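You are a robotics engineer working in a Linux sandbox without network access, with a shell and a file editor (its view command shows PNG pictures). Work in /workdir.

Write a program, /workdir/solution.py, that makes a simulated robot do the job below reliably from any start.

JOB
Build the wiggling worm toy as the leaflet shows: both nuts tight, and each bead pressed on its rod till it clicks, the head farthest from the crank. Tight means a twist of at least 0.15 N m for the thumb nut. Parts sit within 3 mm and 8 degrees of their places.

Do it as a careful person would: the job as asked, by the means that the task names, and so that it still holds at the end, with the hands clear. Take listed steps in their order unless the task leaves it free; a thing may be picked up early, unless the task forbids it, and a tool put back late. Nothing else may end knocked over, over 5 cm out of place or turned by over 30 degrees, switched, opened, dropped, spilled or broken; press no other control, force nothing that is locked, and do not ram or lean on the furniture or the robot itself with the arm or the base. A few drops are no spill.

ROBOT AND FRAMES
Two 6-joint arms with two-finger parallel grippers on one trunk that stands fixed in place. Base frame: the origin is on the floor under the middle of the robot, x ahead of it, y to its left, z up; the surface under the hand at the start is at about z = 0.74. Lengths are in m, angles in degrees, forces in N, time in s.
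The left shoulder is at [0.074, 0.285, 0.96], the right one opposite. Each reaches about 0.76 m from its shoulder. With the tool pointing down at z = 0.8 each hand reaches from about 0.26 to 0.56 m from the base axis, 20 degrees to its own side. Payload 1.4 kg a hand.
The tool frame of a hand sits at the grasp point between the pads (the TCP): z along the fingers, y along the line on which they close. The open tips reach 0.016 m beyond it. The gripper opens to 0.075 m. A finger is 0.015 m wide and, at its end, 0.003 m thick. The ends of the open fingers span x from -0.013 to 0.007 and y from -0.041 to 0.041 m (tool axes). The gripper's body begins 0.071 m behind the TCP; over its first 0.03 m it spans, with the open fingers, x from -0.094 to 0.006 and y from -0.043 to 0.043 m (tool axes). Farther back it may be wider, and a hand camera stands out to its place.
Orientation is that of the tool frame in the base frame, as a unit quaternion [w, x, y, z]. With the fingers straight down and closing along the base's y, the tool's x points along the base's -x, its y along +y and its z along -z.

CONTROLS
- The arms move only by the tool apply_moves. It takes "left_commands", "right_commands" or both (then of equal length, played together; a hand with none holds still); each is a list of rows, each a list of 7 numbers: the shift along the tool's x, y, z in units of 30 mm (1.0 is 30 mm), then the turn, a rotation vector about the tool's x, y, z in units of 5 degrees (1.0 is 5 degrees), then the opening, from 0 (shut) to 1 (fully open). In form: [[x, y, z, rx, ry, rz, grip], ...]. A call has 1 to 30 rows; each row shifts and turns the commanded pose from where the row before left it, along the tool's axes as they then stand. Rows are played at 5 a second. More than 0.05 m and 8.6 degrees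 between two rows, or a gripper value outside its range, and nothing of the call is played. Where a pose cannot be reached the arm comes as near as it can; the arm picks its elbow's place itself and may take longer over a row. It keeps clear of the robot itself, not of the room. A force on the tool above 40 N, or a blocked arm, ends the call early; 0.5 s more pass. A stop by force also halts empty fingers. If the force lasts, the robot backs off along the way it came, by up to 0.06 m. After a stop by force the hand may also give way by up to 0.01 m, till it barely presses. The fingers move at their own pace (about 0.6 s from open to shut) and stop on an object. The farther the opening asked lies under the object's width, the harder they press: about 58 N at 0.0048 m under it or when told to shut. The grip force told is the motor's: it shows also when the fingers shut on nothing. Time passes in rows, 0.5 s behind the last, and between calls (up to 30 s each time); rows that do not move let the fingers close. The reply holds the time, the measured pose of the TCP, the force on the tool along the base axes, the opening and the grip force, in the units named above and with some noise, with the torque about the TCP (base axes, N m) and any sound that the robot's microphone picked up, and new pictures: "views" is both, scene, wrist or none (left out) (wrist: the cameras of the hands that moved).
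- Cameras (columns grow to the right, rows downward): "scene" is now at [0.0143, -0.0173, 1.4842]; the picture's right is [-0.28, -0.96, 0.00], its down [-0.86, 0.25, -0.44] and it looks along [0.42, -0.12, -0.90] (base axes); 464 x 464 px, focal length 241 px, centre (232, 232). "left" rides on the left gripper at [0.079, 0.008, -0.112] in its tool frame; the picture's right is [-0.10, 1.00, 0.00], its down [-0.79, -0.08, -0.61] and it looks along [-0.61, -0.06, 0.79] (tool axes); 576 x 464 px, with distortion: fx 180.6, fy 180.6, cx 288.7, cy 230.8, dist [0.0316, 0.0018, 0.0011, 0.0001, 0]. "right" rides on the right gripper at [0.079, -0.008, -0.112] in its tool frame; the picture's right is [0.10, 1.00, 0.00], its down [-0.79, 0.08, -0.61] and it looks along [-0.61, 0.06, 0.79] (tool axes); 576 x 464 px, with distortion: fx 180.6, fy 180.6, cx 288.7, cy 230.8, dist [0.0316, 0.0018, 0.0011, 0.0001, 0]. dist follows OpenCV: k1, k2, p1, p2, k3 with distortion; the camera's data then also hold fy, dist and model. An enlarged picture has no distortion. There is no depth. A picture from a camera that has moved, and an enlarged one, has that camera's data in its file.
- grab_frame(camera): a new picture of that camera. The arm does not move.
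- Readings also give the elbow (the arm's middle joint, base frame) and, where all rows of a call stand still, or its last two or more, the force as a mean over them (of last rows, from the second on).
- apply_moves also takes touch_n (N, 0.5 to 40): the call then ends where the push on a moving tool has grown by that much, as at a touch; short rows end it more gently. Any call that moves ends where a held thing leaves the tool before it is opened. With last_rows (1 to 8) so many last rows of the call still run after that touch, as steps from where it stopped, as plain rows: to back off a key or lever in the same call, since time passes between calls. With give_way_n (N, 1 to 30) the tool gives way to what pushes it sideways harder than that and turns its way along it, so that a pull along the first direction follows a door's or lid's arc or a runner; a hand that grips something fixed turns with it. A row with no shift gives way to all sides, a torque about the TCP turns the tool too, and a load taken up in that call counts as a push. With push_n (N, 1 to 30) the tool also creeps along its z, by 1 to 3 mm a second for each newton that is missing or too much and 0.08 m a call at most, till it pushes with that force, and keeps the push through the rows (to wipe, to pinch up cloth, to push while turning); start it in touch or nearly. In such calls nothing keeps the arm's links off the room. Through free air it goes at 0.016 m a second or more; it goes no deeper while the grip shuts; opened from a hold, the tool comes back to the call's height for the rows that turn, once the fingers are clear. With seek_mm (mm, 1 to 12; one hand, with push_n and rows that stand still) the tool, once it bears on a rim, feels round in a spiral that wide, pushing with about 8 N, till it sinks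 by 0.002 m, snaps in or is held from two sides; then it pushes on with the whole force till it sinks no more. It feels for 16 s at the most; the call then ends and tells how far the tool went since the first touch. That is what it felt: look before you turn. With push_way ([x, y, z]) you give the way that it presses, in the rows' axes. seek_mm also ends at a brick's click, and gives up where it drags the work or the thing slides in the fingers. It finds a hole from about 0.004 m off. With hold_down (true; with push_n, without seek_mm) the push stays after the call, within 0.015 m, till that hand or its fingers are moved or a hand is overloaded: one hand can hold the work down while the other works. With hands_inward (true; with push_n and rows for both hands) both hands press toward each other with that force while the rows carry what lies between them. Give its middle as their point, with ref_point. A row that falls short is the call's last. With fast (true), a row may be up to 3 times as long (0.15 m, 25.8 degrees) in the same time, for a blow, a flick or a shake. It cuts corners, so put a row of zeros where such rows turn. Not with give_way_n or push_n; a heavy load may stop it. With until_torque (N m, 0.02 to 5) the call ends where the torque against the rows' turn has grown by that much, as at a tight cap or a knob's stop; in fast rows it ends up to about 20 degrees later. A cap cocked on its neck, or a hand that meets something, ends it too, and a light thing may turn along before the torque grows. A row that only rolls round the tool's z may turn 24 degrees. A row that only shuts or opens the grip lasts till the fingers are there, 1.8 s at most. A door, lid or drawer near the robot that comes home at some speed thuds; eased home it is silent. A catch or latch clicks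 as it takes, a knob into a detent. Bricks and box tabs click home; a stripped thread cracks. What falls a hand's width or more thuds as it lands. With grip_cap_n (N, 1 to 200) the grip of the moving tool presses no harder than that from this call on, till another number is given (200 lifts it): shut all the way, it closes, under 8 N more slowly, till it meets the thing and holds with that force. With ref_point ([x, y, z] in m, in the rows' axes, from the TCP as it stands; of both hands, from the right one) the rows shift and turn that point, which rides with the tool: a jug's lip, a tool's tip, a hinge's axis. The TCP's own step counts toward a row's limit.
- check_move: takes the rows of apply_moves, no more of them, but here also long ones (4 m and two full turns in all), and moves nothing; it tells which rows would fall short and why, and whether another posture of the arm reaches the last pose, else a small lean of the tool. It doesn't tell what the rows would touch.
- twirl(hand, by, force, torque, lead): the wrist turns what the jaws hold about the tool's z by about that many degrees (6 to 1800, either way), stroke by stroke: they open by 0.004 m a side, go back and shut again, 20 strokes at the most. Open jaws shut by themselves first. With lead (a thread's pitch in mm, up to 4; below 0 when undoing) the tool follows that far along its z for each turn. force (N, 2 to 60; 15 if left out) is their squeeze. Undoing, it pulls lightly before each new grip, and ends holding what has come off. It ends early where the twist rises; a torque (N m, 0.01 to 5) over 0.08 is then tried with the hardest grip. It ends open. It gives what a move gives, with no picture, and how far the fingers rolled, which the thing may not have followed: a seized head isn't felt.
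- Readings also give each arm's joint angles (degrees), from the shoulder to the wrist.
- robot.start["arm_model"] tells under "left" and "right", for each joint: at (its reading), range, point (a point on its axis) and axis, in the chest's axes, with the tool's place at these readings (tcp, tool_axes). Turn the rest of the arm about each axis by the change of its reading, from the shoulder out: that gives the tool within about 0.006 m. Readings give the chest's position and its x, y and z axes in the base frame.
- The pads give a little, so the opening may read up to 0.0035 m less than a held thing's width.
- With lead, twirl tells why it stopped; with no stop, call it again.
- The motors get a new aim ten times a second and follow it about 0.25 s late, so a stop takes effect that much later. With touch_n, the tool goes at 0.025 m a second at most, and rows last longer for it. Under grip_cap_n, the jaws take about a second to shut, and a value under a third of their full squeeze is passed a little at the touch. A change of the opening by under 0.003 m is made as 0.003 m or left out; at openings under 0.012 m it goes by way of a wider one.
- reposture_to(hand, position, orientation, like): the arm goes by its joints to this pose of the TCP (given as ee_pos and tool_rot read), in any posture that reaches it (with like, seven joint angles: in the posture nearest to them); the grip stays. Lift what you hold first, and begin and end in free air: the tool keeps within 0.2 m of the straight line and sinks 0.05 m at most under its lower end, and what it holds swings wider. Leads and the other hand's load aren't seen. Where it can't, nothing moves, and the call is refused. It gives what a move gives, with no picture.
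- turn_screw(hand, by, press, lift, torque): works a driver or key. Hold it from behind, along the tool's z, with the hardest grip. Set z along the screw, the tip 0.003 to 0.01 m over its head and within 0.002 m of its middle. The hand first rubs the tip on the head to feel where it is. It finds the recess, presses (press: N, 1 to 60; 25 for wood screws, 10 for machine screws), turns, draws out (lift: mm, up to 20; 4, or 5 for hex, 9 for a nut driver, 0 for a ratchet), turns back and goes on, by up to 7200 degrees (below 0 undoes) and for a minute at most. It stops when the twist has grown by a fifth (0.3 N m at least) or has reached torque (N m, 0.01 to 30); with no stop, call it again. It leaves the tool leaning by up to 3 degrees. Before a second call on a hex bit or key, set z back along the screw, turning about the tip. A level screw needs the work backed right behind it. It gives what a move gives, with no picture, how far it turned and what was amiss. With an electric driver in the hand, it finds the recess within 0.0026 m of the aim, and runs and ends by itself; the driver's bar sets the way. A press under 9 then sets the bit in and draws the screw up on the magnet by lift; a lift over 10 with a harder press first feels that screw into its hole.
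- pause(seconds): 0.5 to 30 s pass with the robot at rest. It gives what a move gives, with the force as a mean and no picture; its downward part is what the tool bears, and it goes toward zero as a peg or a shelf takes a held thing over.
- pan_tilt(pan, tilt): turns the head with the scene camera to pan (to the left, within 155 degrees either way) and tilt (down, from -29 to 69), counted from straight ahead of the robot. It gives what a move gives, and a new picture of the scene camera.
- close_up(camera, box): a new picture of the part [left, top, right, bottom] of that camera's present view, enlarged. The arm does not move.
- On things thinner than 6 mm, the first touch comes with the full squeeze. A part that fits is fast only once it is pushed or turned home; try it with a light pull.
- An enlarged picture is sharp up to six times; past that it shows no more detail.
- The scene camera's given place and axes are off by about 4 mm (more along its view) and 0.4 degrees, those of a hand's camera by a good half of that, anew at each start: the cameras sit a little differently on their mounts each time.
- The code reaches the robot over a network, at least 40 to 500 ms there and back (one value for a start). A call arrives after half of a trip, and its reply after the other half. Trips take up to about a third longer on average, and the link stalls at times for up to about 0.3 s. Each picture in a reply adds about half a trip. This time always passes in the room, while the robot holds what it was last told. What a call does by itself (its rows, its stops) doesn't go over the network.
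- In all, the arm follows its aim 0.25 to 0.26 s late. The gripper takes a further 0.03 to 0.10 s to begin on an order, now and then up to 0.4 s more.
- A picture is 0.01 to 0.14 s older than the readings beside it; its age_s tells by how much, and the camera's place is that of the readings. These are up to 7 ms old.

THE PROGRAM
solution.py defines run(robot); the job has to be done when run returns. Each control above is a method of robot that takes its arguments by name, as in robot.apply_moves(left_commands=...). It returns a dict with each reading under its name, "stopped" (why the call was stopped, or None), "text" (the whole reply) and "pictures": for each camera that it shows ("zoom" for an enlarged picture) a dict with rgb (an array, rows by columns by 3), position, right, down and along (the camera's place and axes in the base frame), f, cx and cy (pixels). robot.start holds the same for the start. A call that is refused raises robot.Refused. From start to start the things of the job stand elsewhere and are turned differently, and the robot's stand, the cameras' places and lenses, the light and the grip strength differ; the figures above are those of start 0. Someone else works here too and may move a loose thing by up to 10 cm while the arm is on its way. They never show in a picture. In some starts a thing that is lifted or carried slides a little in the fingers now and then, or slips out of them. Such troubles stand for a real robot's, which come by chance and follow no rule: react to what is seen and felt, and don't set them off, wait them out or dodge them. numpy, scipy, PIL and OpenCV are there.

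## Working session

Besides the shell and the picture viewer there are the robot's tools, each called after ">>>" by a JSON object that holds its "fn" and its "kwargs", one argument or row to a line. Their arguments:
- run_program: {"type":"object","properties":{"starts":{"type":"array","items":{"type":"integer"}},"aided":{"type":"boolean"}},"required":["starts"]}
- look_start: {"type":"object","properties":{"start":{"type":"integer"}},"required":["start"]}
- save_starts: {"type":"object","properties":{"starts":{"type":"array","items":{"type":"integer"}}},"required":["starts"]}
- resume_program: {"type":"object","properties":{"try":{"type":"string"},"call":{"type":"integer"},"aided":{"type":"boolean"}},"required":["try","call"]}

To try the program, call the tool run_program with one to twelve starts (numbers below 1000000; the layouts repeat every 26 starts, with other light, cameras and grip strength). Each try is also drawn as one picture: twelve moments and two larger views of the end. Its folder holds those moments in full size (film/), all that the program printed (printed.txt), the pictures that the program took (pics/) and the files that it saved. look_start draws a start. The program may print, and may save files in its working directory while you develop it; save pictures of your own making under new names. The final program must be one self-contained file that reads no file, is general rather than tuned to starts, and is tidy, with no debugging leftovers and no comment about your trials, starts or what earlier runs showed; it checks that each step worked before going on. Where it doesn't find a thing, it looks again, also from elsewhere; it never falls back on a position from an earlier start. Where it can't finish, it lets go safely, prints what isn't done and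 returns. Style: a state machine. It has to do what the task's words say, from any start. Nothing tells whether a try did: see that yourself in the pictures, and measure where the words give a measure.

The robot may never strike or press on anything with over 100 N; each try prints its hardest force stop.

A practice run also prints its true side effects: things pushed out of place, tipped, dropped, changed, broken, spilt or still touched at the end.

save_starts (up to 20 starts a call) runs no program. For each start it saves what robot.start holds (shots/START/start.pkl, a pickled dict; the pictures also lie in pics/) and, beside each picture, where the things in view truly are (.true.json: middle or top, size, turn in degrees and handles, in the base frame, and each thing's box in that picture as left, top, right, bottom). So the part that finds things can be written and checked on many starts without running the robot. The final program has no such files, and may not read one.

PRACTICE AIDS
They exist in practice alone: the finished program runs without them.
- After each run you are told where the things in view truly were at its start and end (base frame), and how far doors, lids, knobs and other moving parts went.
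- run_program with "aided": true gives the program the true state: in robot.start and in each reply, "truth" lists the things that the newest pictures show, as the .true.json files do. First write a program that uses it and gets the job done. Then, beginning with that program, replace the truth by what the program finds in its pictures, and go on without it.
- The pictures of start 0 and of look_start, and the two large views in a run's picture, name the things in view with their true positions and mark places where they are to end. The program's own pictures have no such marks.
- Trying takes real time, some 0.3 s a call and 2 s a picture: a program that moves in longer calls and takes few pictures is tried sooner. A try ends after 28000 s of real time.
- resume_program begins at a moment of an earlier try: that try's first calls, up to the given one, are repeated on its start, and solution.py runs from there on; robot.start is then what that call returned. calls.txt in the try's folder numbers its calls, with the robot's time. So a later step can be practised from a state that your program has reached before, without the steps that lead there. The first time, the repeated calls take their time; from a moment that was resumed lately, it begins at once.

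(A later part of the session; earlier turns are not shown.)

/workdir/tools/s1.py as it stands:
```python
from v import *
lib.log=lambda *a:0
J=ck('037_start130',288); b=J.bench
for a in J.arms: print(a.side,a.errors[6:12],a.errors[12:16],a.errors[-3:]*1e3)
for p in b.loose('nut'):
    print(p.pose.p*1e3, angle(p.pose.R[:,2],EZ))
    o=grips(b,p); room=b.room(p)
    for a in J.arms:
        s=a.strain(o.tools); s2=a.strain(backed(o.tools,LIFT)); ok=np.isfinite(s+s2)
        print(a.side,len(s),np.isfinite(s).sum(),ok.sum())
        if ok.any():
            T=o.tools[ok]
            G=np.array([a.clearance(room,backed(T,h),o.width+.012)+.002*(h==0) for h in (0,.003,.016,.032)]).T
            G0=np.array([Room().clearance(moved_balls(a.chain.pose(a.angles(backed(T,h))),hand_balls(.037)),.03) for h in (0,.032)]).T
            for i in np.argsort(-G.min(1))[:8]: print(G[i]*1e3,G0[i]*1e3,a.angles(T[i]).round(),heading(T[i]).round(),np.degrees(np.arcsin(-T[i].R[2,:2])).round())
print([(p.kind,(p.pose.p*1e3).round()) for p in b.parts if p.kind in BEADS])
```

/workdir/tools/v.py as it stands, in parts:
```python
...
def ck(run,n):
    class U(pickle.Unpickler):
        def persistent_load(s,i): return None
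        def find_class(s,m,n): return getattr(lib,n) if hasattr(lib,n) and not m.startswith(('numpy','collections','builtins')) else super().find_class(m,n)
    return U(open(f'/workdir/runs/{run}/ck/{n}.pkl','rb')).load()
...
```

```bash
cd /workdir/tools; sed -i 's/heading(T\[i\]).round()/round(heading(T[i]))/' s1.py; python3 s1.py; python3 - <<'EOF'
from v import *
for r in sorted(glob.glob('/workdir/runs/037*')):
    r=os.path.basename(r); c=sorted(int(os.path.basename(f)[:-4]) for f in glob.glob(f'/workdir/runs/{r}/ck/*.pkl')); J=ck(r,c[-1])
    print(r[9:],*[f"{a.errors[6:12].round(1)} {(a.errors[-3:]*1e3).round(1)} m{((a.mount.p-a.told_mount.p)*1e3).round(1)}" for a in J.arms])
EOF
grep -n "class Chain" -A22 ../src/kin.py
```

```text
left [ 0.35 -0.17  0.92  4.66  0.22 -1.05] [0.05 0.03 0.5  1.91] [19.89 -0.3  -0.38]
right [-0.42 -0.16  0.17 -2.47 -0.1   0.21] [ 0.   -0.05  0.38  1.06] [-15.62  -2.24   1.29]
[ 180.36 -259.7   755.92] 3.7478062412475825
left 204 25 22
[ 1.57 -0.4  -1.39 -2.8 ] [-1.23 -8.01] [ 67.  72.  48.  46.  58. 111.] -138 [-32.  -3.]
[ 0.32 -1.65 -2.24 -2.83] [-4.8  -8.09] [ 68.  74.  42.  52.  64. 112.] -138 [-26.  -3.]
[-1.05 -3.02 -3.19 -3.1 ] [-8.7  -8.86] [ 69.  76.  34.  59.  70. 112.] -139 [-20.  -3.]
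[-12.09 -13.98 -13.53  -8.71] [-20.44 -14.88] [ 70.  70.  47.  39.  46. -60.] 43 [46.  3.]
[-17.66 -19.55 -17.19 -12.75] [-21.17 -16.99] [ 72.  73.  39.  47.  52. -60.] 43 [40.  3.]
[-18.79 -20.71 -17.48 -15.61] [-28.01 -19.29] [ 73.  54.  83.  -3.  64. -25.] 72 [46.  2.]
[-21.26 -23.19 -18.18 -17.16] [-27.92 -20.91] [ 74.  56.  75.   9.  67. -26.] 72 [40.  2.]
[-23.72 -25.64 -19.96 -18.36] [-28.03 -22.54] [ 76.  60.  65.  20.  70. -27.] 71 [34.  2.]
right 204 93 82
[3.56 1.5  1.24 0.91] [14.41 10.89] [  0.  25. 140.  35.  80.  17.] 161 [-20.  -3.]
[3.68 1.27 1.18 0.16] [9.89 6.52] [ 25.  27. 136.  39.  92. -16.] -139 [-20.  -3.]
[-0.25  0.56  6.28  5.07] [19.26 14.48] [ 12.  27. 136.  39.  86.   0.] -168 [-20.  -4.]
[-1.98 -1.97  8.37  4.22] [24.45 12.04] [ -1.  31. 135.  41.  79.  15.] 162 [-26.  -3.]
[-0.43 -2.64 -2.19 -1.83] [5.62 5.52] [ 24.  21. 142.  34.  91. -17.] -139 [-14.  -3.]
[ 3.83  1.81 -1.75 -3.32] [9.63 4.74] [-15.  32. 139.  38.  71.  29.] 132 [-32.  -2.]
[ 1.8  -2.36 -4.84 -5.41] [5.46 2.66] [-13.  26. 143.  33.  73.  33.] 131 [-26.  -2.]
[-6.54 -6.54  1.17  4.72] [28.27 13.49] [ -2.  37. 130.  46.  78.  13.] 162 [-32.  -3.]
[('grey', array([ 257., -273.,  762.])), ('grey', array([ 281., -163.,  762.])), ('grey', array([ 498., -336.,  762.])), ('blue', array([ 426., -367.,  762.])), ('blue', array([ 444., -227.,  762.])), ('blue', array([ 456., -413.,  752.])), ('head', array([ 341., -454.,  752.])), ('grey', array([ 184., -392.,  762.]))]
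130 [ 0.4 -0.2  0.9  4.7  0.2 -1. ] [19.9 -0.3 -0.4] m[ 2.4 -0.7 -1.2] [-0.5 -0.1  0.  -2.5 -0.2  0.2] [-15.9  -2.4   1.5] m[ 2.8 -1.  -8.1]
131 [-0.8  4.7 -3.6  7.5 -1.1  0.8] [8.9 7.2 1.9] m[ 1.6 -2.7 -0.6] [ 0.5 -0.6  0.  -2.   0.8  3. ] [-6.7  0.2  1.8] m[ 3.5  0.2 -1.9]
132 [ 0.  -0.3 -0.6  2.9  0.1 -1.9] [ 4.9  4.1 -1.1] m[-0.2 -0.5  3. ] [ 0.2 -0.8  0.1  0.   0.2  0.8] [-3.   2.7  0.4] m[-1.9 -1.3  2.9]
134 [-0.2 -0.6 -0.2  1.7 -1.1  2.1] [ 8.5  5.4 -1.1] m[ 0.8 -2.7 -1.1] [ 0.4 -0.9  0.6 -2.2  2.3 -0.7] [-5.6  4.3  2.4] m[-0.4 -1.9 -1.7]
136 [ 0.6 -1.2  0.4  3.5 -0.1 -0.5] [16.4  0.6 -1. ] m[-6.  -0.7  1.6] [ 0.6 -0.4  0.2  1.7  1.8 -2.8] [ 4.1 -1.2  0.2] m[-2.9  1.5  1.1]
138 [ 0.3 -0.3 -1.3 -0.6  1.8 -2.8] [-9.4  1.1  1. ] m[ 3.  -1.3 -0.7] [ 0.2 -0.5 -0.1  4.9  0.7  5.6] [16.2  0.3 -3.6] m[ 1.1 -3.5 -1.6]
142 [ 0.  -0.7 -0.  -1.7  0.8  0.9] [-9.2 -3.3  2.6] m[-2.7 -1.   4.9] [ 0.3 -0.7  0.1  1.2  1.3 -2.6] [ 5.7 -0.4 -0.4] m[-0.4 -0.4  0.6]
143 [ 1.3 -0.7  0.4 -1.8  3.1 -6.2] [-12.  -11.3   1.4] m[-2.3 -1.9  2.6] [-0.6 -0.8 -0.5  2.2  0.1 -0.1] [ 1.8 -5.4 -1. ] m[ 0.5 -1.5  0.6]
146 [ 0.1 -0.8  0.5  1.8  1.1  1.8] [11.9  0.7 -0.2] m[-1.1  0.   2.2] [ 0.4 -0.9  0.6  0.6  1.   0.6] [7.2 0.5 0.2] m[ 2.1 -0.9 -1.7]
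147 [-0.  -1.  -0.  -0.2 -0.1  1.1] [-5.6  2.7 -0.6] m[ 0.5 -0.9 -0.7] [-0.5 -1.   0.2 -1.2 -1.8  1.1] [-4.6 -1.1  1.2] m[-1.5 -1.5  1.4]
151 [ 0.5 -0.8 -0.1 -0.2  0.6  3.2] [-1.   1.9  0.2] m[ 0.3 -1.   0.2] [-0.4 -0.7 -0.3 -0.5 -0.8 -0.3] [-7.4 -1.8 -1. ] m[-1.9 -1.9  1.9]
155 [ 0.4 -0.9 -0.4 -0.6  0.6  5.1] [-1.2  1.5  0.4] m[-3.3 -1.  -0.5] [-0.7 -0.8  0.2  2.2 -2.7  2.8] [11.2 -8.8 -1.8] m[-0.9  0.9  0.6]
109:class Chain:
110-    """One arm's joints; angles are in degrees, without the robot's idle third reading."""
111-    UPPER, FORE, DROP, OUT, MOTOR = 0.264, vec(0.245, 0, 0.060), 0.074, 0.020, 0.068
112-    TOOL = vec(0.044, 0, 0.1663)
113-    LOW = vec(-148, -20, 24, -88, 2, -118)
114-    HIGH = vec(173, 118, 175, 88, 178, 118)
115-    ZERO = vec(0, 0, 90, 90, 90, 0)
116-
117-    def __init__(self, side):
118-        self.sign = -1.0 if side == "left" else 1.0
119-        self.base = vec(0.06, -0.3 * self.sign, 0.96)
120-        self.axes = [self.sign * EZ, EY, EY, EY, -self.sign * EX, -self.sign * EZ]
121-        self.links = [self.OUT * EX, self.UPPER * EZ, self.FORE, -self.DROP * EZ, 0 * EZ, DOWN @ self.TOOL]
122-
123-    def joints(self, q):
124-        """Points and axes of the joints, and the tool's pose."""
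125-        R, p, points, axes = np.eye(3), self.base + 0 * q[..., :3], [], []
126-        for axis, link, a in zip(self.axes, self.links, np.radians(q - self.ZERO).T):
127-            R = R @ rot(a[..., None] * axis)
128-            points.append(p)
129-            axes.append(R @ axis)
130-            p = p + R @ link
131-        return np.stack(points, -2), np.stack(axes, -2), Pose(R @ DOWN, p)
```

```bash
cd /workdir && ls && wc -l src/*.py
```

```text
exp
pics
runs
shots
solution.py
src
src_025
src_027
src_028
src_029
src_034
src_037
src_old
start0
tools
v
   420 src/arm.py
    69 src/bead.py
   136 src/dev.py
   379 src/find.py
   155 src/fit.py
     7 src/head.py
   719 src/job.py
   164 src/kin.py
   179 src/kit.py
   219 src/plan.py
   190 src/view.py
  2637 total
```

```bash
cd /workdir && sed -n 1,520p src/job.py
```

```text
# ---------------------------------------------------------------- the job
NAMES = {"card": "grass card", "bar": "guide bar", "nut": "thumb nut {}", "rod": "push rod {}",
         "grey": "grey bead on rod {}", "blue": "blue bead on rod {}", "head": "head on rod {}"}
# The points of a part that have to meet their holes, slots or pins.
KEYS = {"card": [mm(0, 118, 0), mm(0, -118, 0)], "bar": [vec(0, y, -BAR_HALF[2]) for y in STUD_Y],
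        "nut": [-NUT_HALF * EZ], "rod": [-ROD_HALF * EZ], **{kind: [-BEAD_FLAT * EZ] for kind in BEADS}}
ZOOM = {"card": 0.12, "bar": 0.12, "nut": 0.06, "rod": 0.12, **{kind: 0.06 for kind in BEADS}}
PROUD = {"card": 0.0, "bar": 0.0, "nut": 0.006, "rod": 0.0, **{kind: 0.001 for kind in BEADS}}  # before it is fastened
SOCKETS = {"card": HOLDER[1][2] - CARD_START[2], "rod": RACK[1][2]}  # how deep they stand in the holder and the rack
OFFSETS = 0.001 * np.array([0 * EX, 0 * EX, -EX, 0 * EX, EX, EY, -EY])
NOOKS = np.array([mm(x, y, 0) for x in (-140, 75) for y in (-440, -260, -80, 100, 290)] + [mm(200, -330, 0)])
MOST_TRIES, MOST_TROUBLES = 24, 30
BEARING = 9.0  # N with which a hand keeps the toy from turning along with a nut
SWAY = 0.003  # how far a bead may be from its place

State = enum.Enum("State", "SURVEY CALIBRATE CHOOSE SEARCH EXAMINE APPROACH TAKE INSERT SET_DOWN RELEASE "
                           "SCREW TIGHTEN PRESS INSPECT ALIGN FACE STRAIGHTEN RECOVER GIVE_UP DONE")


class Fitting:
    """The way of a held part down into a seat. seat() gives its pose there and how far above that it first touches."""

    def __init__(self, arm, seat, goal):
        self.arm, self.seat, self.kind, self.tilts = arm, seat, arm.held.kind, [3, -6, 9, -12, 6]
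        home, self.entry = seat()
        self.spin = Pose(home.R.T @ goal.R)
        self.keys = self.spin.inv() @ np.array(KEYS[self.kind])

    def goal(self):
        return self.seat()[0] @ self.spin

    def above(self, height, shift=0 * EZ, yaw=0.0):
        """Pose of the hand that holds the part so high above its first touch."""
        return self.goal().turned(turn(EZ, yaw)).shifted((self.entry + height) * EZ + shift) @ self.arm.in_hand.inv()

    def misses(self):
        return self.arm.load @ self.keys - self.goal() @ self.keys

    def depth(self):
        return max(self.entry - self.misses()[:, 2].max() - 0.001, 0)

    def is_in(self, within):
        log("   miss", *self.misses() * 1e3, "entry", self.entry * 1e3)  # DEV
        return self.misses()[:, 2].max() < PROUD[self.kind] + within

    def feel_in(self, offset):
        """Sets the part down lightly, rubs it toward its hole whenever it doesn't sink, and follows it down."""
        arm, points = self.arm, self.arm.in_hand @ self.keys
        lead, yaw = offset + 0.0005 * unit((arm.chain.base - arm.tool.p) * (1, 1, 0)), 0.0
        arm.settle(self.above(0.003, lead), 0.002, points, 1)
        arm.look()
        arm.settle(self.above(0.003, lead), 0.0009, points, 3)
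        log("   hover", *self.misses() * 1e3)  # DEV
        arm.move(self.above(-0.004, lead), 0.015, free=False)
        rubs, reached = 2 if self.kind in BEADS else 6, 0.0
        while not self.is_in(0.0012):
            misses, depth = self.misses(), self.depth()
            height = max(-0.004 - min(4 * depth, depth + 0.014), PROUD[self.kind] - self.entry - 0.003)
            if depth > reached + 0.001:
                lead, offset, yaw, reached = 0 * EZ, 0 * EZ, 0.0, depth
                arm.move(self.above(height), 0.025, free=False)
                continue
            if rubs == 0:
                break
            lead = np.clip(lead - 0.8 * (misses.mean(0) - offset), -0.004, 0.004) * (1, 1, 0)
            if len(misses) > 1:
                yaw = np.clip(yaw - 0.8 * heading(arm.load @ self.goal().inv()), -1.5, 1.5)
            ways = [lead + 0.002 * R[:, 0] for R in ROUND[::4]] + [lead]
            arm.follow([arm.angles(self.above(height, way, yaw)) for way in ways], free=False)
            rubs -= 1
            if rubs % 2:
                arm.look()
        return self.is_in(0.005)

    def lay(self):
        """Sets the part down on level ground. Tells whether it has got there."""
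        self.arm.settle(self.above(0.004), 0.0015, tries=2)
        self.arm.look()
        self.arm.move(self.above(-0.002), 0.015, free=False)
        log("   down", *self.misses() * 1e3)  # DEV
        return self.misses()[:, 2].mean() < 0.005

    def withdraw(self):
        """Draws the part straight up. A rod that was wedged is held aslant, and is tried at another slant next."""
        arm, depth = self.arm, self.depth()
        arm.move(arm.tool.shifted((depth + STAND_OFF[self.kind]) * EZ), 0.04)
        if self.kind == "rod" and 0.002 < depth < 0.018 and self.tilts:
            arm.in_hand = arm.in_hand.turned(turn(EY, self.tilts.pop(0)), arm.in_hand @ self.keys[0])


class Job:
    """The state machine. Each state has a method of its name, which gives the next state."""

    def __init__(self, robot):
        self.arms = [Arm(robot, side) for side in ("left", "right")]
        self.head, self.bench = Head(robot, self.arms), None
        self.todo, self.tries, self.flaws = list(STEPS), collections.Counter(), []
        self.arm, self.part, self.plan, self.stroke = self.arms[0], None, None, None
        self.gaze, self.leaning = 0.0, []
        self.troubles = (Slipped, Hindered, robot.Refused, np.linalg.LinAlgError)

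    def run(self, state=State.SURVEY):
        while state is not State.DONE:
            state = dev_hook(self, state)  # DEV
            try:
                state = getattr(self, state.name.lower())()
            except self.troubles as trouble:
                print(f"{state.name.lower()}: {trouble}")
                log("TROUBLE", repr(trouble))  # DEV
                state = State.DONE if state is State.GIVE_UP else State.RECOVER

    # ---- helpers
    def room(self, *without, margin=0.0):
        return self.bench.room(self.arm.held, *without, margin=margin) if self.bench else Room()

    def try_again(self, what, most):
        self.tries[what] += 1
        return self.tries[what] <= most

    def step_done(self):
        self.todo.pop(0)
        return State.CHOOSE

    def park(self, *arms):
        for arm in arms:
            if arm.tool.gap(arm.rest)[0] > 0.03:
                arm.travel(self.room(), arm.rest)

    def use(self, arm):
        self.park(*(other for other in self.arms if other is not arm))
        self.arm = arm

    def view_from(self, point, tools, costs):
        """Brings an open hand to the best of some poses to see a point from. Tells whether it can get to one."""
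        costs = costs + 8 * self.bench.hidden_share(point, tools @ self.arm.mount.p)
        for _ in range(3):
            arm, tool = best_pose(self.arms, self.room(margin=0.007), tools, costs, 0.056, 0.02)
            if arm is None:
                break
            self.use(arm)
            if arm.route(self.room(), tool) is not None:
                arm.travel(self.room(), tool, 0.056)
                return True
            costs = np.where(np.linalg.norm(tools.R - tool.R, axis=(1, 2)) < 0.6, np.inf, costs)
        return False

    def view_place(self, kind, place):
        point = self.bench.home(kind, place)[0].p * (1, 1, 0) + (MAT_Z + 0.14) * EZ
        return self.view_from(point, *all_round(point + mm(-30, 0, 40), 25))

    def toy_view(self):
        view = self.head.zoom(self.bench.toy @ mm(0, 0, 70), 0.35)
        self.head.follow_mat(view)
        return view

    def watch_toy(self):
        """Views from the working hand and from the head, by which the hand and the toy are followed."""
        views = [self.toy_view(), self.arm.look()][::-1]
        if self.arm.held:
            self.arm.held.pose = self.arm.load
        if not self.bench.track_toy(views):
            raise Hindered("the toy isn't seen where it was")
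        return views

    def measure_load(self, views):
        """Measures how the held part sits in the fingers. Tells whether the views show it well enough."""
        arm, part = self.arm, self.arm.held
        long = part.kind in ("card", "bar")
        views = views + [arm.zoom(arm.tool @ PAD if long else arm.load.p, ZOOM[part.kind])]
        part.pose = arm.load
        tilt = (1, 3, 1) if long else (1, 1, 0) if part.kind == "rod" else (1, 3, 4)
        in_pads = dict(axes=hanging(arm.tool.R[:, 1]), pivot=arm.tool @ PAD if long else None)
        fit = self.bench.fit(views, part.kind, arm.load, FINE, mm(1.3, 0.7, 1.2), tilt, **in_pads)
        guesses = [arm.load]
        if fit.share < 0.7:
            guesses += self.bench.seek(views, part.kind, arm.load, mm(11, 1, 20 if long else 14), (0, 15, 0), **in_pads)
        slid = max((self.bench.fit(views, part.kind, guess, reaches, mm(6, 1, 6), (1, 8, 2), **in_pads)
                    for guess, reaches in zip(guesses, (WIDE, FINE, FINE))), key=lambda f: f.share)
        log("   in hand", fit.x[:3] * 1e3, np.degrees(fit.x[3:6]) if len(fit.x) > 4 else "", (arm.load.inv() @ slid.pose).p * 1e3, fit.share, fit.count, slid.share)  # DEV
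        fit = slid if slid.share > max(fit.share + 0.08, 0.5) and slid.count > fit.count + 7 else fit
        dbg("hand_" + part.kind, views, fit, pose=fit.pose, tool=arm.tool, toy=self.bench.toy, before=arm.load)  # DEV
        if fit.share < (0.5 if long else 0.35):
            return False
        part.pose, arm.in_hand = fit.pose, arm.tool.inv() @ fit.pose
        return True

    def let_go(self):
        """Opens the fingers a little and lifts them off the part."""
        arm = self.arm
        if arm.held:
            arm.held.pose, arm.held = arm.load, None
        arm.grip(min(arm.width + 0.008, JAWS))
        arm.move(backed(arm.tool, LIFT), 0.05)

    def still_lies(self, views):
        """Whether the chosen part lies where it was seen. If it is gone, it is looked for round about.
        Where the hand can't see it from above, it gets one try by feel before that."""
        bench, part, before = self.bench, self.part, self.part.pose
        if not bench.confirm(views, part):
            views = [views[0], self.head.zoom(before.p, 0.34)]
            if not bench.confirm(views[1:], part):
                hidden = not any(bench.shows(view, part) for view in views)
                if hidden and not part.bad_grips:
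                    return True
                bench.parts.remove(part)
                bench.update(views[:1], [part.kind], before.p, 0.13)
                bench.empty_spots += [before.p] * (part.kind in ROUND_KINDS and not hidden)
                return False
        return before.gap(part.pose)[0] < 0.008 and angle(before.R[:, 2], part.pose.R[:, 2]) < 8

    def sits(self, part):
        """Looks at a fitted part, and tells whether it is at its place."""
        bench, views = self.bench, self.watch_toy()
        if part.kind not in ("card", "bar"):
            views.append(self.arm.zoom(part.pose.p + 0.02 * (part.kind == "rod") * EZ, ZOOM[part.kind]))
        return bench.confirm(views, part) and bench.is_home(part, PROUD[part.kind])

    def arrived(self, kind, place):
        """Looks whether a part has got to its place, and notes it there if so."""
        bench = self.bench
        part = Part(kind, bench.home(kind, place)[0].shifted(PROUD[kind] * EZ), place)
        if not self.sits(part):
            return False
        if kind == "bar":
            part.pose = bench.home(kind, place)[0]
        bench.parts.append(part)
        self.part = part
        return True

    # ---- finding the work
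    def survey(self):
        """Finds the toy's frame, the mat's grid and the parts from the head."""
        head = self.head
        self.park(*self.arms)
        for pan, tilt in ((0, 57), (-15, 62), (15, 62), (0, 45), (-35, 50), (35, 50)):
            head.turn(pan, tilt)
            along = head.pose.R[:, 2]
            whole = head.zoom(head.pose.p + along * (MAT_Z - head.pose.p[2]) / along[2], 0.9)
            toy = rough_toy(whole)
            if toy is None:
                continue
            views = [head.zoom(toy @ vec(x, y, 0), 0.36) for x in (-0.11, 0.1) for y in (-0.3, -0.06, 0.18)]
            mat = head.locate(views, find_mat(views, toy.p))
            toy = mat and rough_toy(head.place(whole))
            fit = toy and Bench(toy).fit(views, "frame", toy, np.r_[mm(10, 8), ROUGH], mm(10, 10, 0), (0, 0, 3))
            if fit and fit.share > 0.3:
                break
        else:
            raise Hindered("the toy's frame is nowhere to be seen")
        self.bench = Bench(fit.pose)
        for arm in self.arms:
            arm.mat = mat
        self.bench.update(views, NAMES)
        for part in self.bench.parts:
            part.maybe_tipped &= bool(self.bench.floor_under(part.pose.p, 0.003) < MAT_Z)
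        log("site", fit.pose.p * 1e3, heading(fit.pose), fit.share, self.bench.missing())  # DEV
        dbg("survey", views, toy=fit.pose, pts=[p.pose.p for p in self.bench.parts])  # DEV
        return State.CALIBRATE

    def calibrate(self):
        """Lets each hand see the mat from a few poses, to learn how its readings are off."""
        for arm in self.arms:
            sign = arm.chain.sign
            for farthest, y, z, yaw, pitch in ((-75, -170, 200, 0, 15), (-75, -30, 150, 20, 35), (60, -70, 150, 80, 25),
                                               (-75, -100, 150, 60, 25), (-75, -60, 190, 40, 10), (-30, -120, 170, 25, 25)):
                if not arm.is_calibrated:
                    tools = self.bench.site @ stacked(Pose(tool_axes(sign * yaw, pitch), mm(x, sign * y, z))
                                                      for x in range(farthest, -76, -15))
                    self.use(arm)
                    arm.travel(self.room(), tools[np.argmin(np.maximum(arm.strain(tools), 1.0))])
                    if arm.fingers_seen < 0.6:
                        arm.find_fingers()
                    arm.look()
            if not arm.is_calibrated:
                raise Hindered(f"the {arm.side} hand doesn't see the mat or its fingers")
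        return State.SEARCH if self.bench.missing() else State.CHOOSE

    def choose(self):
        """Picks the next step, the part for it and the grip."""
        if not self.todo:
            return State.INSPECT
        arms, bench, (kind, place) = self.arms, self.bench, self.todo[0]
        if not self.try_again((kind, place), MOST_TRIES):
            return State.GIVE_UP
        if self.part and self.part not in bench.parts and self.part.kind in bench.missing():
            return State.SEARCH
        self.part, loose = bench.fitted(kind, place), bench.loose(kind)
        if self.part:
            return State.SCREW if kind == "nut" else State.PRESS if kind in BEADS else self.step_done()
        plans = {part: best_plan(arms, bench, part, place) for part in loose if bench.is_ready(part)}
        if kind in ROUND_KINDS and not any(plans.values()):
            plans = {part: best_rest(arms, bench, part, place) for part in loose if not part.maybe_tipped}
        if any(plans.values()):
            self.part, self.plan = min((pair for pair in plans.items() if pair[1]), key=lambda pair: pair[1].cost)
            return State.APPROACH
        self.part = next((part for part in loose if part.maybe_tipped), None)
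        return State.EXAMINE if self.part else State.SEARCH

    def search(self):
        """Looks for missing parts: at the next step's place, from the head, then with the hands, first where
        one was last seen. If none is missing but none can be taken, it looks for the loose ones anew."""
        bench, (kind, place) = self.bench, self.todo[0]
        if not self.try_again(("search", kind, place), 6):
            return State.GIVE_UP
        near, self.part = self.part.pose.p if self.part else bench.site @ NOOKS[1], None
        if not bench.missing():
            bench.parts = [part for part in bench.parts if part.place is not None or part.kind not in ROUND_KINDS + (kind,)]
        elif kind in bench.missing() and self.tries["insert", kind, place] and not bench.fitted(kind, place):
            if self.view_place(kind, place) and self.arrived(kind, place):
                return State.CHOOSE
        self.park(*self.arms)
        bench.track_toy([self.toy_view()])
        views = [self.head.zoom(bench.site @ vec(x, y, 0), 0.34) for x in (-0.11, 0.12) for y in (-0.42, -0.2, 0.02, 0.24)]
        bench.update(views, bench.missing())
        dbg("search", views, toy=bench.toy, pts=[p.pose.p for p in bench.parts])  # DEV
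        spots = [vec(*near[:2], MAT_Z), *bench.site @ NOOKS]
        while spots and bench.missing():
            near = spots.pop(int(np.argmin([norm(spot - near) for spot in spots])))
            if self.view_from(near, *all_round(near + 0.16 * EZ, 10)):
                view = self.arm.look()
                bench.update([view], bench.missing())
                dbg("sweep", view, toy=bench.toy, pts=[p.pose.p for p in bench.parts])  # DEV
        if bench.missing():
            bench.empty_spots.clear()
        log("   missing", bench.missing())  # DEV
        return State.CHOOSE

    def examine(self):
        """Looks at a bead from several sides till its hole shows, or its low middle tells that it stands on its flat."""
        bench, bead = self.bench, self.part
        tools, costs = all_round(bead.pose.p + 0.01 * EZ, 36, mm(-22, 0, 44))
        eyes = tools @ self.arm.mount.p - bead.pose.p
        eyes /= np.linalg.norm(eyes, axis=1, keepdims=True)
        expected = [-bead.pose.R[:, 2]] * 200 if bead.pose.R[2, 2] < 0.7 else []
        unseen, close, spots, pose, height = np.vstack([spread_ways(450)[160:]] + expected), [], [], None, BEAD_FLAT
        for _ in range(4):
            news = np.sum(eyes @ unseen.T > 0.35, 1)
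            if not self.view_from(bead.pose.p, tools, np.where(news > 5, 0.3 * costs - 5 * news / (news.max() + 1), np.inf)):
                break
            views = [self.arm.look(), self.arm.zoom(bead.pose.p, ZOOM[bead.kind])]
            fit = bench.fit(views[1:], bead.kind, bead.pose, WIDE, 0.004)
            if fit.share < 0.42 and not self.still_lies(views):
                return State.CHOOSE
            dbg("examine", views[1], fit, pose=fit.pose, toy=bench.toy)  # DEV
            pose, unseen = pose_by_hole(views[1], fit.pose.p), unseen[~shown(views[1], bead.pose.p, unseen, 0.35)]
            spots.append(darkest_spot(views[1], fit.pose.p))
            if views[0].located:
                close.append(views[1])
            if len(close) > 1:
                middle = bench.fit(close, bead.kind, bead.pose, WIDE, 0.004).pose.p
                height = middle[2] - bench.floor_under(middle)
            if pose or height < BEAD_FLAT:
                break
        if pose is None and height > BEAD_FLAT + 0.0003 and bench.is_level(bead.pose.p):
            pose = Pose(swing(-EZ, max(spots + [(0.18, unseen.sum(0) - EZ)], key=lambda spot: spot[0])[1]))
        bead.pose, bead.maybe_tipped = Pose(pose and pose.R, bead.pose.p), False
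        log("   tilt", angle(bead.pose.R[:, 2], EZ), "unseen", len(unseen), "height", height * 1e3, truth_near(bead.pose.p))  # DEV
        return State.CHOOSE

    # ---- fitting a part
    def gape(self):
        """The opening that just clears the chosen part. The card may stand aslant between the fingers."""
        ends = self.plan.tool.inv() @ self.part.pose @ np.outer([HOLDER[1][2], CARD_HEIGHT], EZ)
        return self.plan.width + 2 * np.abs(ends[:, 1]).max() * (self.part.kind == "card")

    def approach(self):
        """Brings the open hand over the part and checks that it still lies there, with nothing new beside it."""
        plan, part, bench = self.plan, self.part, self.bench
        self.use(plan.arm)
        log("   plan", plan.arm.side, plan.cost, "at", bench.toy.inv() @ part.pose.p * 1e3, plan.arm.angles(plan.tool).round(), "pitch", np.degrees(np.arcsin(-plan.tool.R[2, :2])), "" if plan.is_home else (bench.site.inv() @ plan.goal.p * 1e3, round(angle(plan.goal.R[:, 2], EZ))))  # DEV
        above, wide = backed(plan.tool, LIFT), min(self.gape() + 0.026, JAWS)
        roomy = self.arm.clearance(self.room(), stacked([above]), wide)[0] > 0.005
        self.arm.travel(self.room(), above, wide if roomy else self.gape() + 0.012)
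        views, before, known = [self.arm.look(), self.arm.zoom(plan.tool @ PAD, ZOOM[part.kind])], part.pose, len(bench.parts)
        if not self.still_lies(views):
            return State.CHOOSE
        tipped = part.kind in BEADS and pose_by_hole(views[1], part.pose.p)
        bench.update(views[:1], ROUND_KINDS, plan.tool.p, 0.07)
        if len(bench.parts) > known or (tipped and angle(tipped.R[:, 2], before.R[:, 2]) > 8):
            part.pose = tipped or part.pose
            return State.CHOOSE
        moved = Pose(None, part.pose.p - before.p) if part.kind == "card" else part.pose @ before.inv()
        self.plan = plan._replace(tool=moved @ plan.tool)
        return State.TAKE

    def take(self):
        """Grips the part and lifts it."""
        arm, plan, part, is_card = self.arm, self.plan, self.part, self.part.kind == "card"
        arm.opening = self.gape() + 0.012
        arm.settle(backed(plan.tool, 0.02), 0.002, tries=2)
        arm.move(backed(plan.tool, 0.004), 0.04)
        view = arm.look()
        if part.kind in ("card", "bar") and not self.still_lies([view]):
            arm.move(backed(plan.tool, LIFT))
            return State.CHOOSE
        if arm.settle(plan.tool, 0.001, tries=3) > (0.006 if is_card else 0.003):
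            arm.move(backed(plan.tool, LIFT))
            raise Hindered("something is in the fingers' way")
        arm.grip(0)
        for rise in mm(4, 2, 2, 0):
            if is_card and arm.width > 1.1 * plan.width:
                log("   binds", arm.width * 1e3, (arm.tool.p - plan.tool.p) * 1e3)  # DEV
                arm.send([arm.aim.shifted(rise * EZ)] * 10)  # helps a card that binds to ride up
        log("   gripped", arm.width * 1e3, (arm.tool.p - plan.tool.p) * 1e3, arm.reply[arm.side + "_gripper_force"])  # DEV
        if not 0.9 * plan.width - 0.0017 < arm.width < 1.1 * plan.width + 0.0003:
            raise Hindered("the fingers don't hold the part as they should")
        in_hand = arm.tool.inv() @ plan.tool @ plan.in_hand
        arm.held, arm.in_hand = part, Pose(plan.in_hand.R, in_hand.p * (1, 0, 1))
        arm.move(backed(arm.tool if is_card else plan.tool, LIFT), 0.025 if is_card else 0.04)
        self.measure_load([arm.look()] + [self.toy_view() for _ in range(is_card)])
        return State.INSERT if plan.is_home else State.SET_DOWN

    def insert(self):
        """Carries the part to its place and feels it in."""
        arm, bench, (kind, place) = self.arm, self.bench, self.todo[0]
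        self.tries["insert", kind, place] += 1
        as_held = Grips(stacked([arm.tool]), stacked([arm.in_hand]), self.plan.width, vec(0))
        plan = best_way_home(arm, self.room(), bench, self.part, place, as_held) or self.plan
        fitting = Fitting(arm, lambda: bench.home(kind, place, last_bit(kind, arm.in_hand)), plan.goal)
        rod = bench.fitted("rod", place) if kind in BEADS else None
        afar = [self.head.zoom(rod.pose.p, 0.2)] if rod else []
        arm.travel(self.room(), fitting.above(STAND_OFF[kind]))
        arm.sounds = ""
        for offset in OFFSETS:
            views = self.watch_toy()
            self.measure_load(views)
            if rod:
                bench.confirm((afar or views[1:]) + [views[0], arm.zoom(rod.pose @ (0.03 * EZ), 0.09)], rod)
            afar = []
            if fitting.feel_in(offset) and self.measure_load(self.watch_toy()):
                if fitting.is_in(0.003) and np.abs(fitting.misses()[:, :2]).max() < (0.008 if rod else 0.005):
                    return State.RELEASE
            fitting.withdraw()
        raise Hindered("the part doesn't go in")

    def release(self):
        """Lets go of the part and sees whether it sits at its place."""
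        self.let_go()
        self.bench.parts.remove(self.part)
        if not self.arrived(*self.todo[0]):
            raise Hindered("the part isn't seen at its place")
        return self.step_done() if self.part.kind in BEADS and self.arm.heard_snap else State.CHOOSE

    def set_down(self):
        """Lays the part where the plan has it. The card and a rod go back into what they stood in."""
        arm, part, there = self.arm, self.part, self.plan.goal
        fitting = Fitting(arm, lambda: (there, SOCKETS.get(part.kind, 0.0)), there)
        arm.travel(self.room(), backed(there @ arm.in_hand.inv(), LIFT))
        for offset in 2 * OFFSETS[1:]:
            self.measure_load([arm.look()])
            if fitting.feel_in(offset) if part.kind in SOCKETS else fitting.lay():
                self.let_go()
                part.maybe_tipped, part.bad_grips = part.kind in BEADS, part.bad_grips[-2:]
                part.pose.p[2], self.tries["set down"] = there.p[2], 0
                return State.CHOOSE
            fitting.withdraw()
        raise Hindered("the part can't be set down")

    # ---- fastening it
    def reach_round(self, part, point, width, span):
        """Brings open fingers round a fitted part, at the upper end of a stroke that turns it."""
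        self.stroke = best_stroke(self.arms, self.room(part), point, width, span)
        if self.stroke is None:
            raise Hindered("no hand can turn the part")
        log("   stroke", self.stroke.arm.side, self.stroke[1:])  # DEV
        self.use(self.stroke.arm)
        self.arm.travel(self.room(), backed(self.stroke.pose(point, self.stroke.high), LIFT), width)

    def slack(self):
        """How far the nut stands above the bar."""
        return self.part.pose.p[2] - self.bench.home("nut", self.part.place)[0].p[2]

    def nut_grip(self):
        return self.bench.home("nut", self.part.place)[0].p + (self.slack() + 0.003) * EZ

    def screw(self):
        """Runs a nut down its stud with a light grip."""
        nut, width = self.part, THICKNESS["nut"] + 0.011
        self.reach_round(nut, self.nut_grip(), width, 120)
        arm, stroke = self.arm, self.stroke
        self.sits(nut)
        arm.move(stroke.pose(self.nut_grip(), stroke.high), 0.04)
        fresh = abs(self.slack() - PROUD["nut"]) < 0.001
        left = 360 * PROUD["nut"] / LEAD - 45 if fresh else 360 * (self.slack() - 0.0007) / LEAD
        for k in range(80):
            end = max(stroke.low, stroke.high - left)
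            if stroke.high - end < 20:
                return State.TIGHTEN
            arm.grip(0, 6)
            free = stroke.sweep(self.nut_grip(), stroke.high, end, free=False, until_torque=0.15)
            arm.grip(width)
            nut.pose = nut.pose.shifted((end - stroke.high) / 360 * LEAD * EZ)
            if k % 3 == 0 or left < 400 or not free:
                self.sits(nut)
            left = np.clip(left - (stroke.high - end), *(360 * (self.slack() + vec(-0.001, 0.0007)) / LEAD))
            log("   stroke left", left, "slack", self.slack() * 1e3, free)  # DEV
            stroke.sweep(self.nut_grip(), end, stroke.high)
            left = left if free or self.slack() > 0.001 else 0
        raise Hindered("the nut doesn't run down")

    def tighten(self):
        """Turns the nut on with a hard grip, bearing down on it, till the twist is well over what is asked."""
        arm, bench, stroke, twists = self.arm, self.bench, self.stroke, [0.0, 0.0]
        for _ in range(10):
            arm.look()
            arm.settle(stroke.pose(self.nut_grip(), stroke.high))
            arm.grip(0)
            self.watch_toy()
            yaw, first = stroke.high, heading(bench.toy)
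            arm.push([stroke.pose(self.nut_grip(), yaw)] * 4, BEARING)
            while yaw > stroke.low:
                yaw -= 7 if len(twists) > 4 and max(twists[-3:]) < 0.12 else 3
                arm.push([stroke.pose(self.nut_grip(), yaw)], BEARING, wait=5)
                twists.append((arm.moment + np.cross(arm.tool.p - self.nut_grip(), arm.force))[2])
                most = np.mean(sorted(twists)[-2:])
                dragged = not bench.track_toy([self.toy_view()]) or wrap(first - heading(bench.toy)) > 1.0
                log("   twist", yaw, twists[-1], "dragged", wrap(first - heading(bench.toy)), "width", arm.width * 1e3, "hand", heading(arm.tool), arm.force, arm.reply[arm.side + "_gripper_force"], "true", truth_now(arm, self.nut_grip()))  # DEV
                if most > 0.31 or dragged:
```

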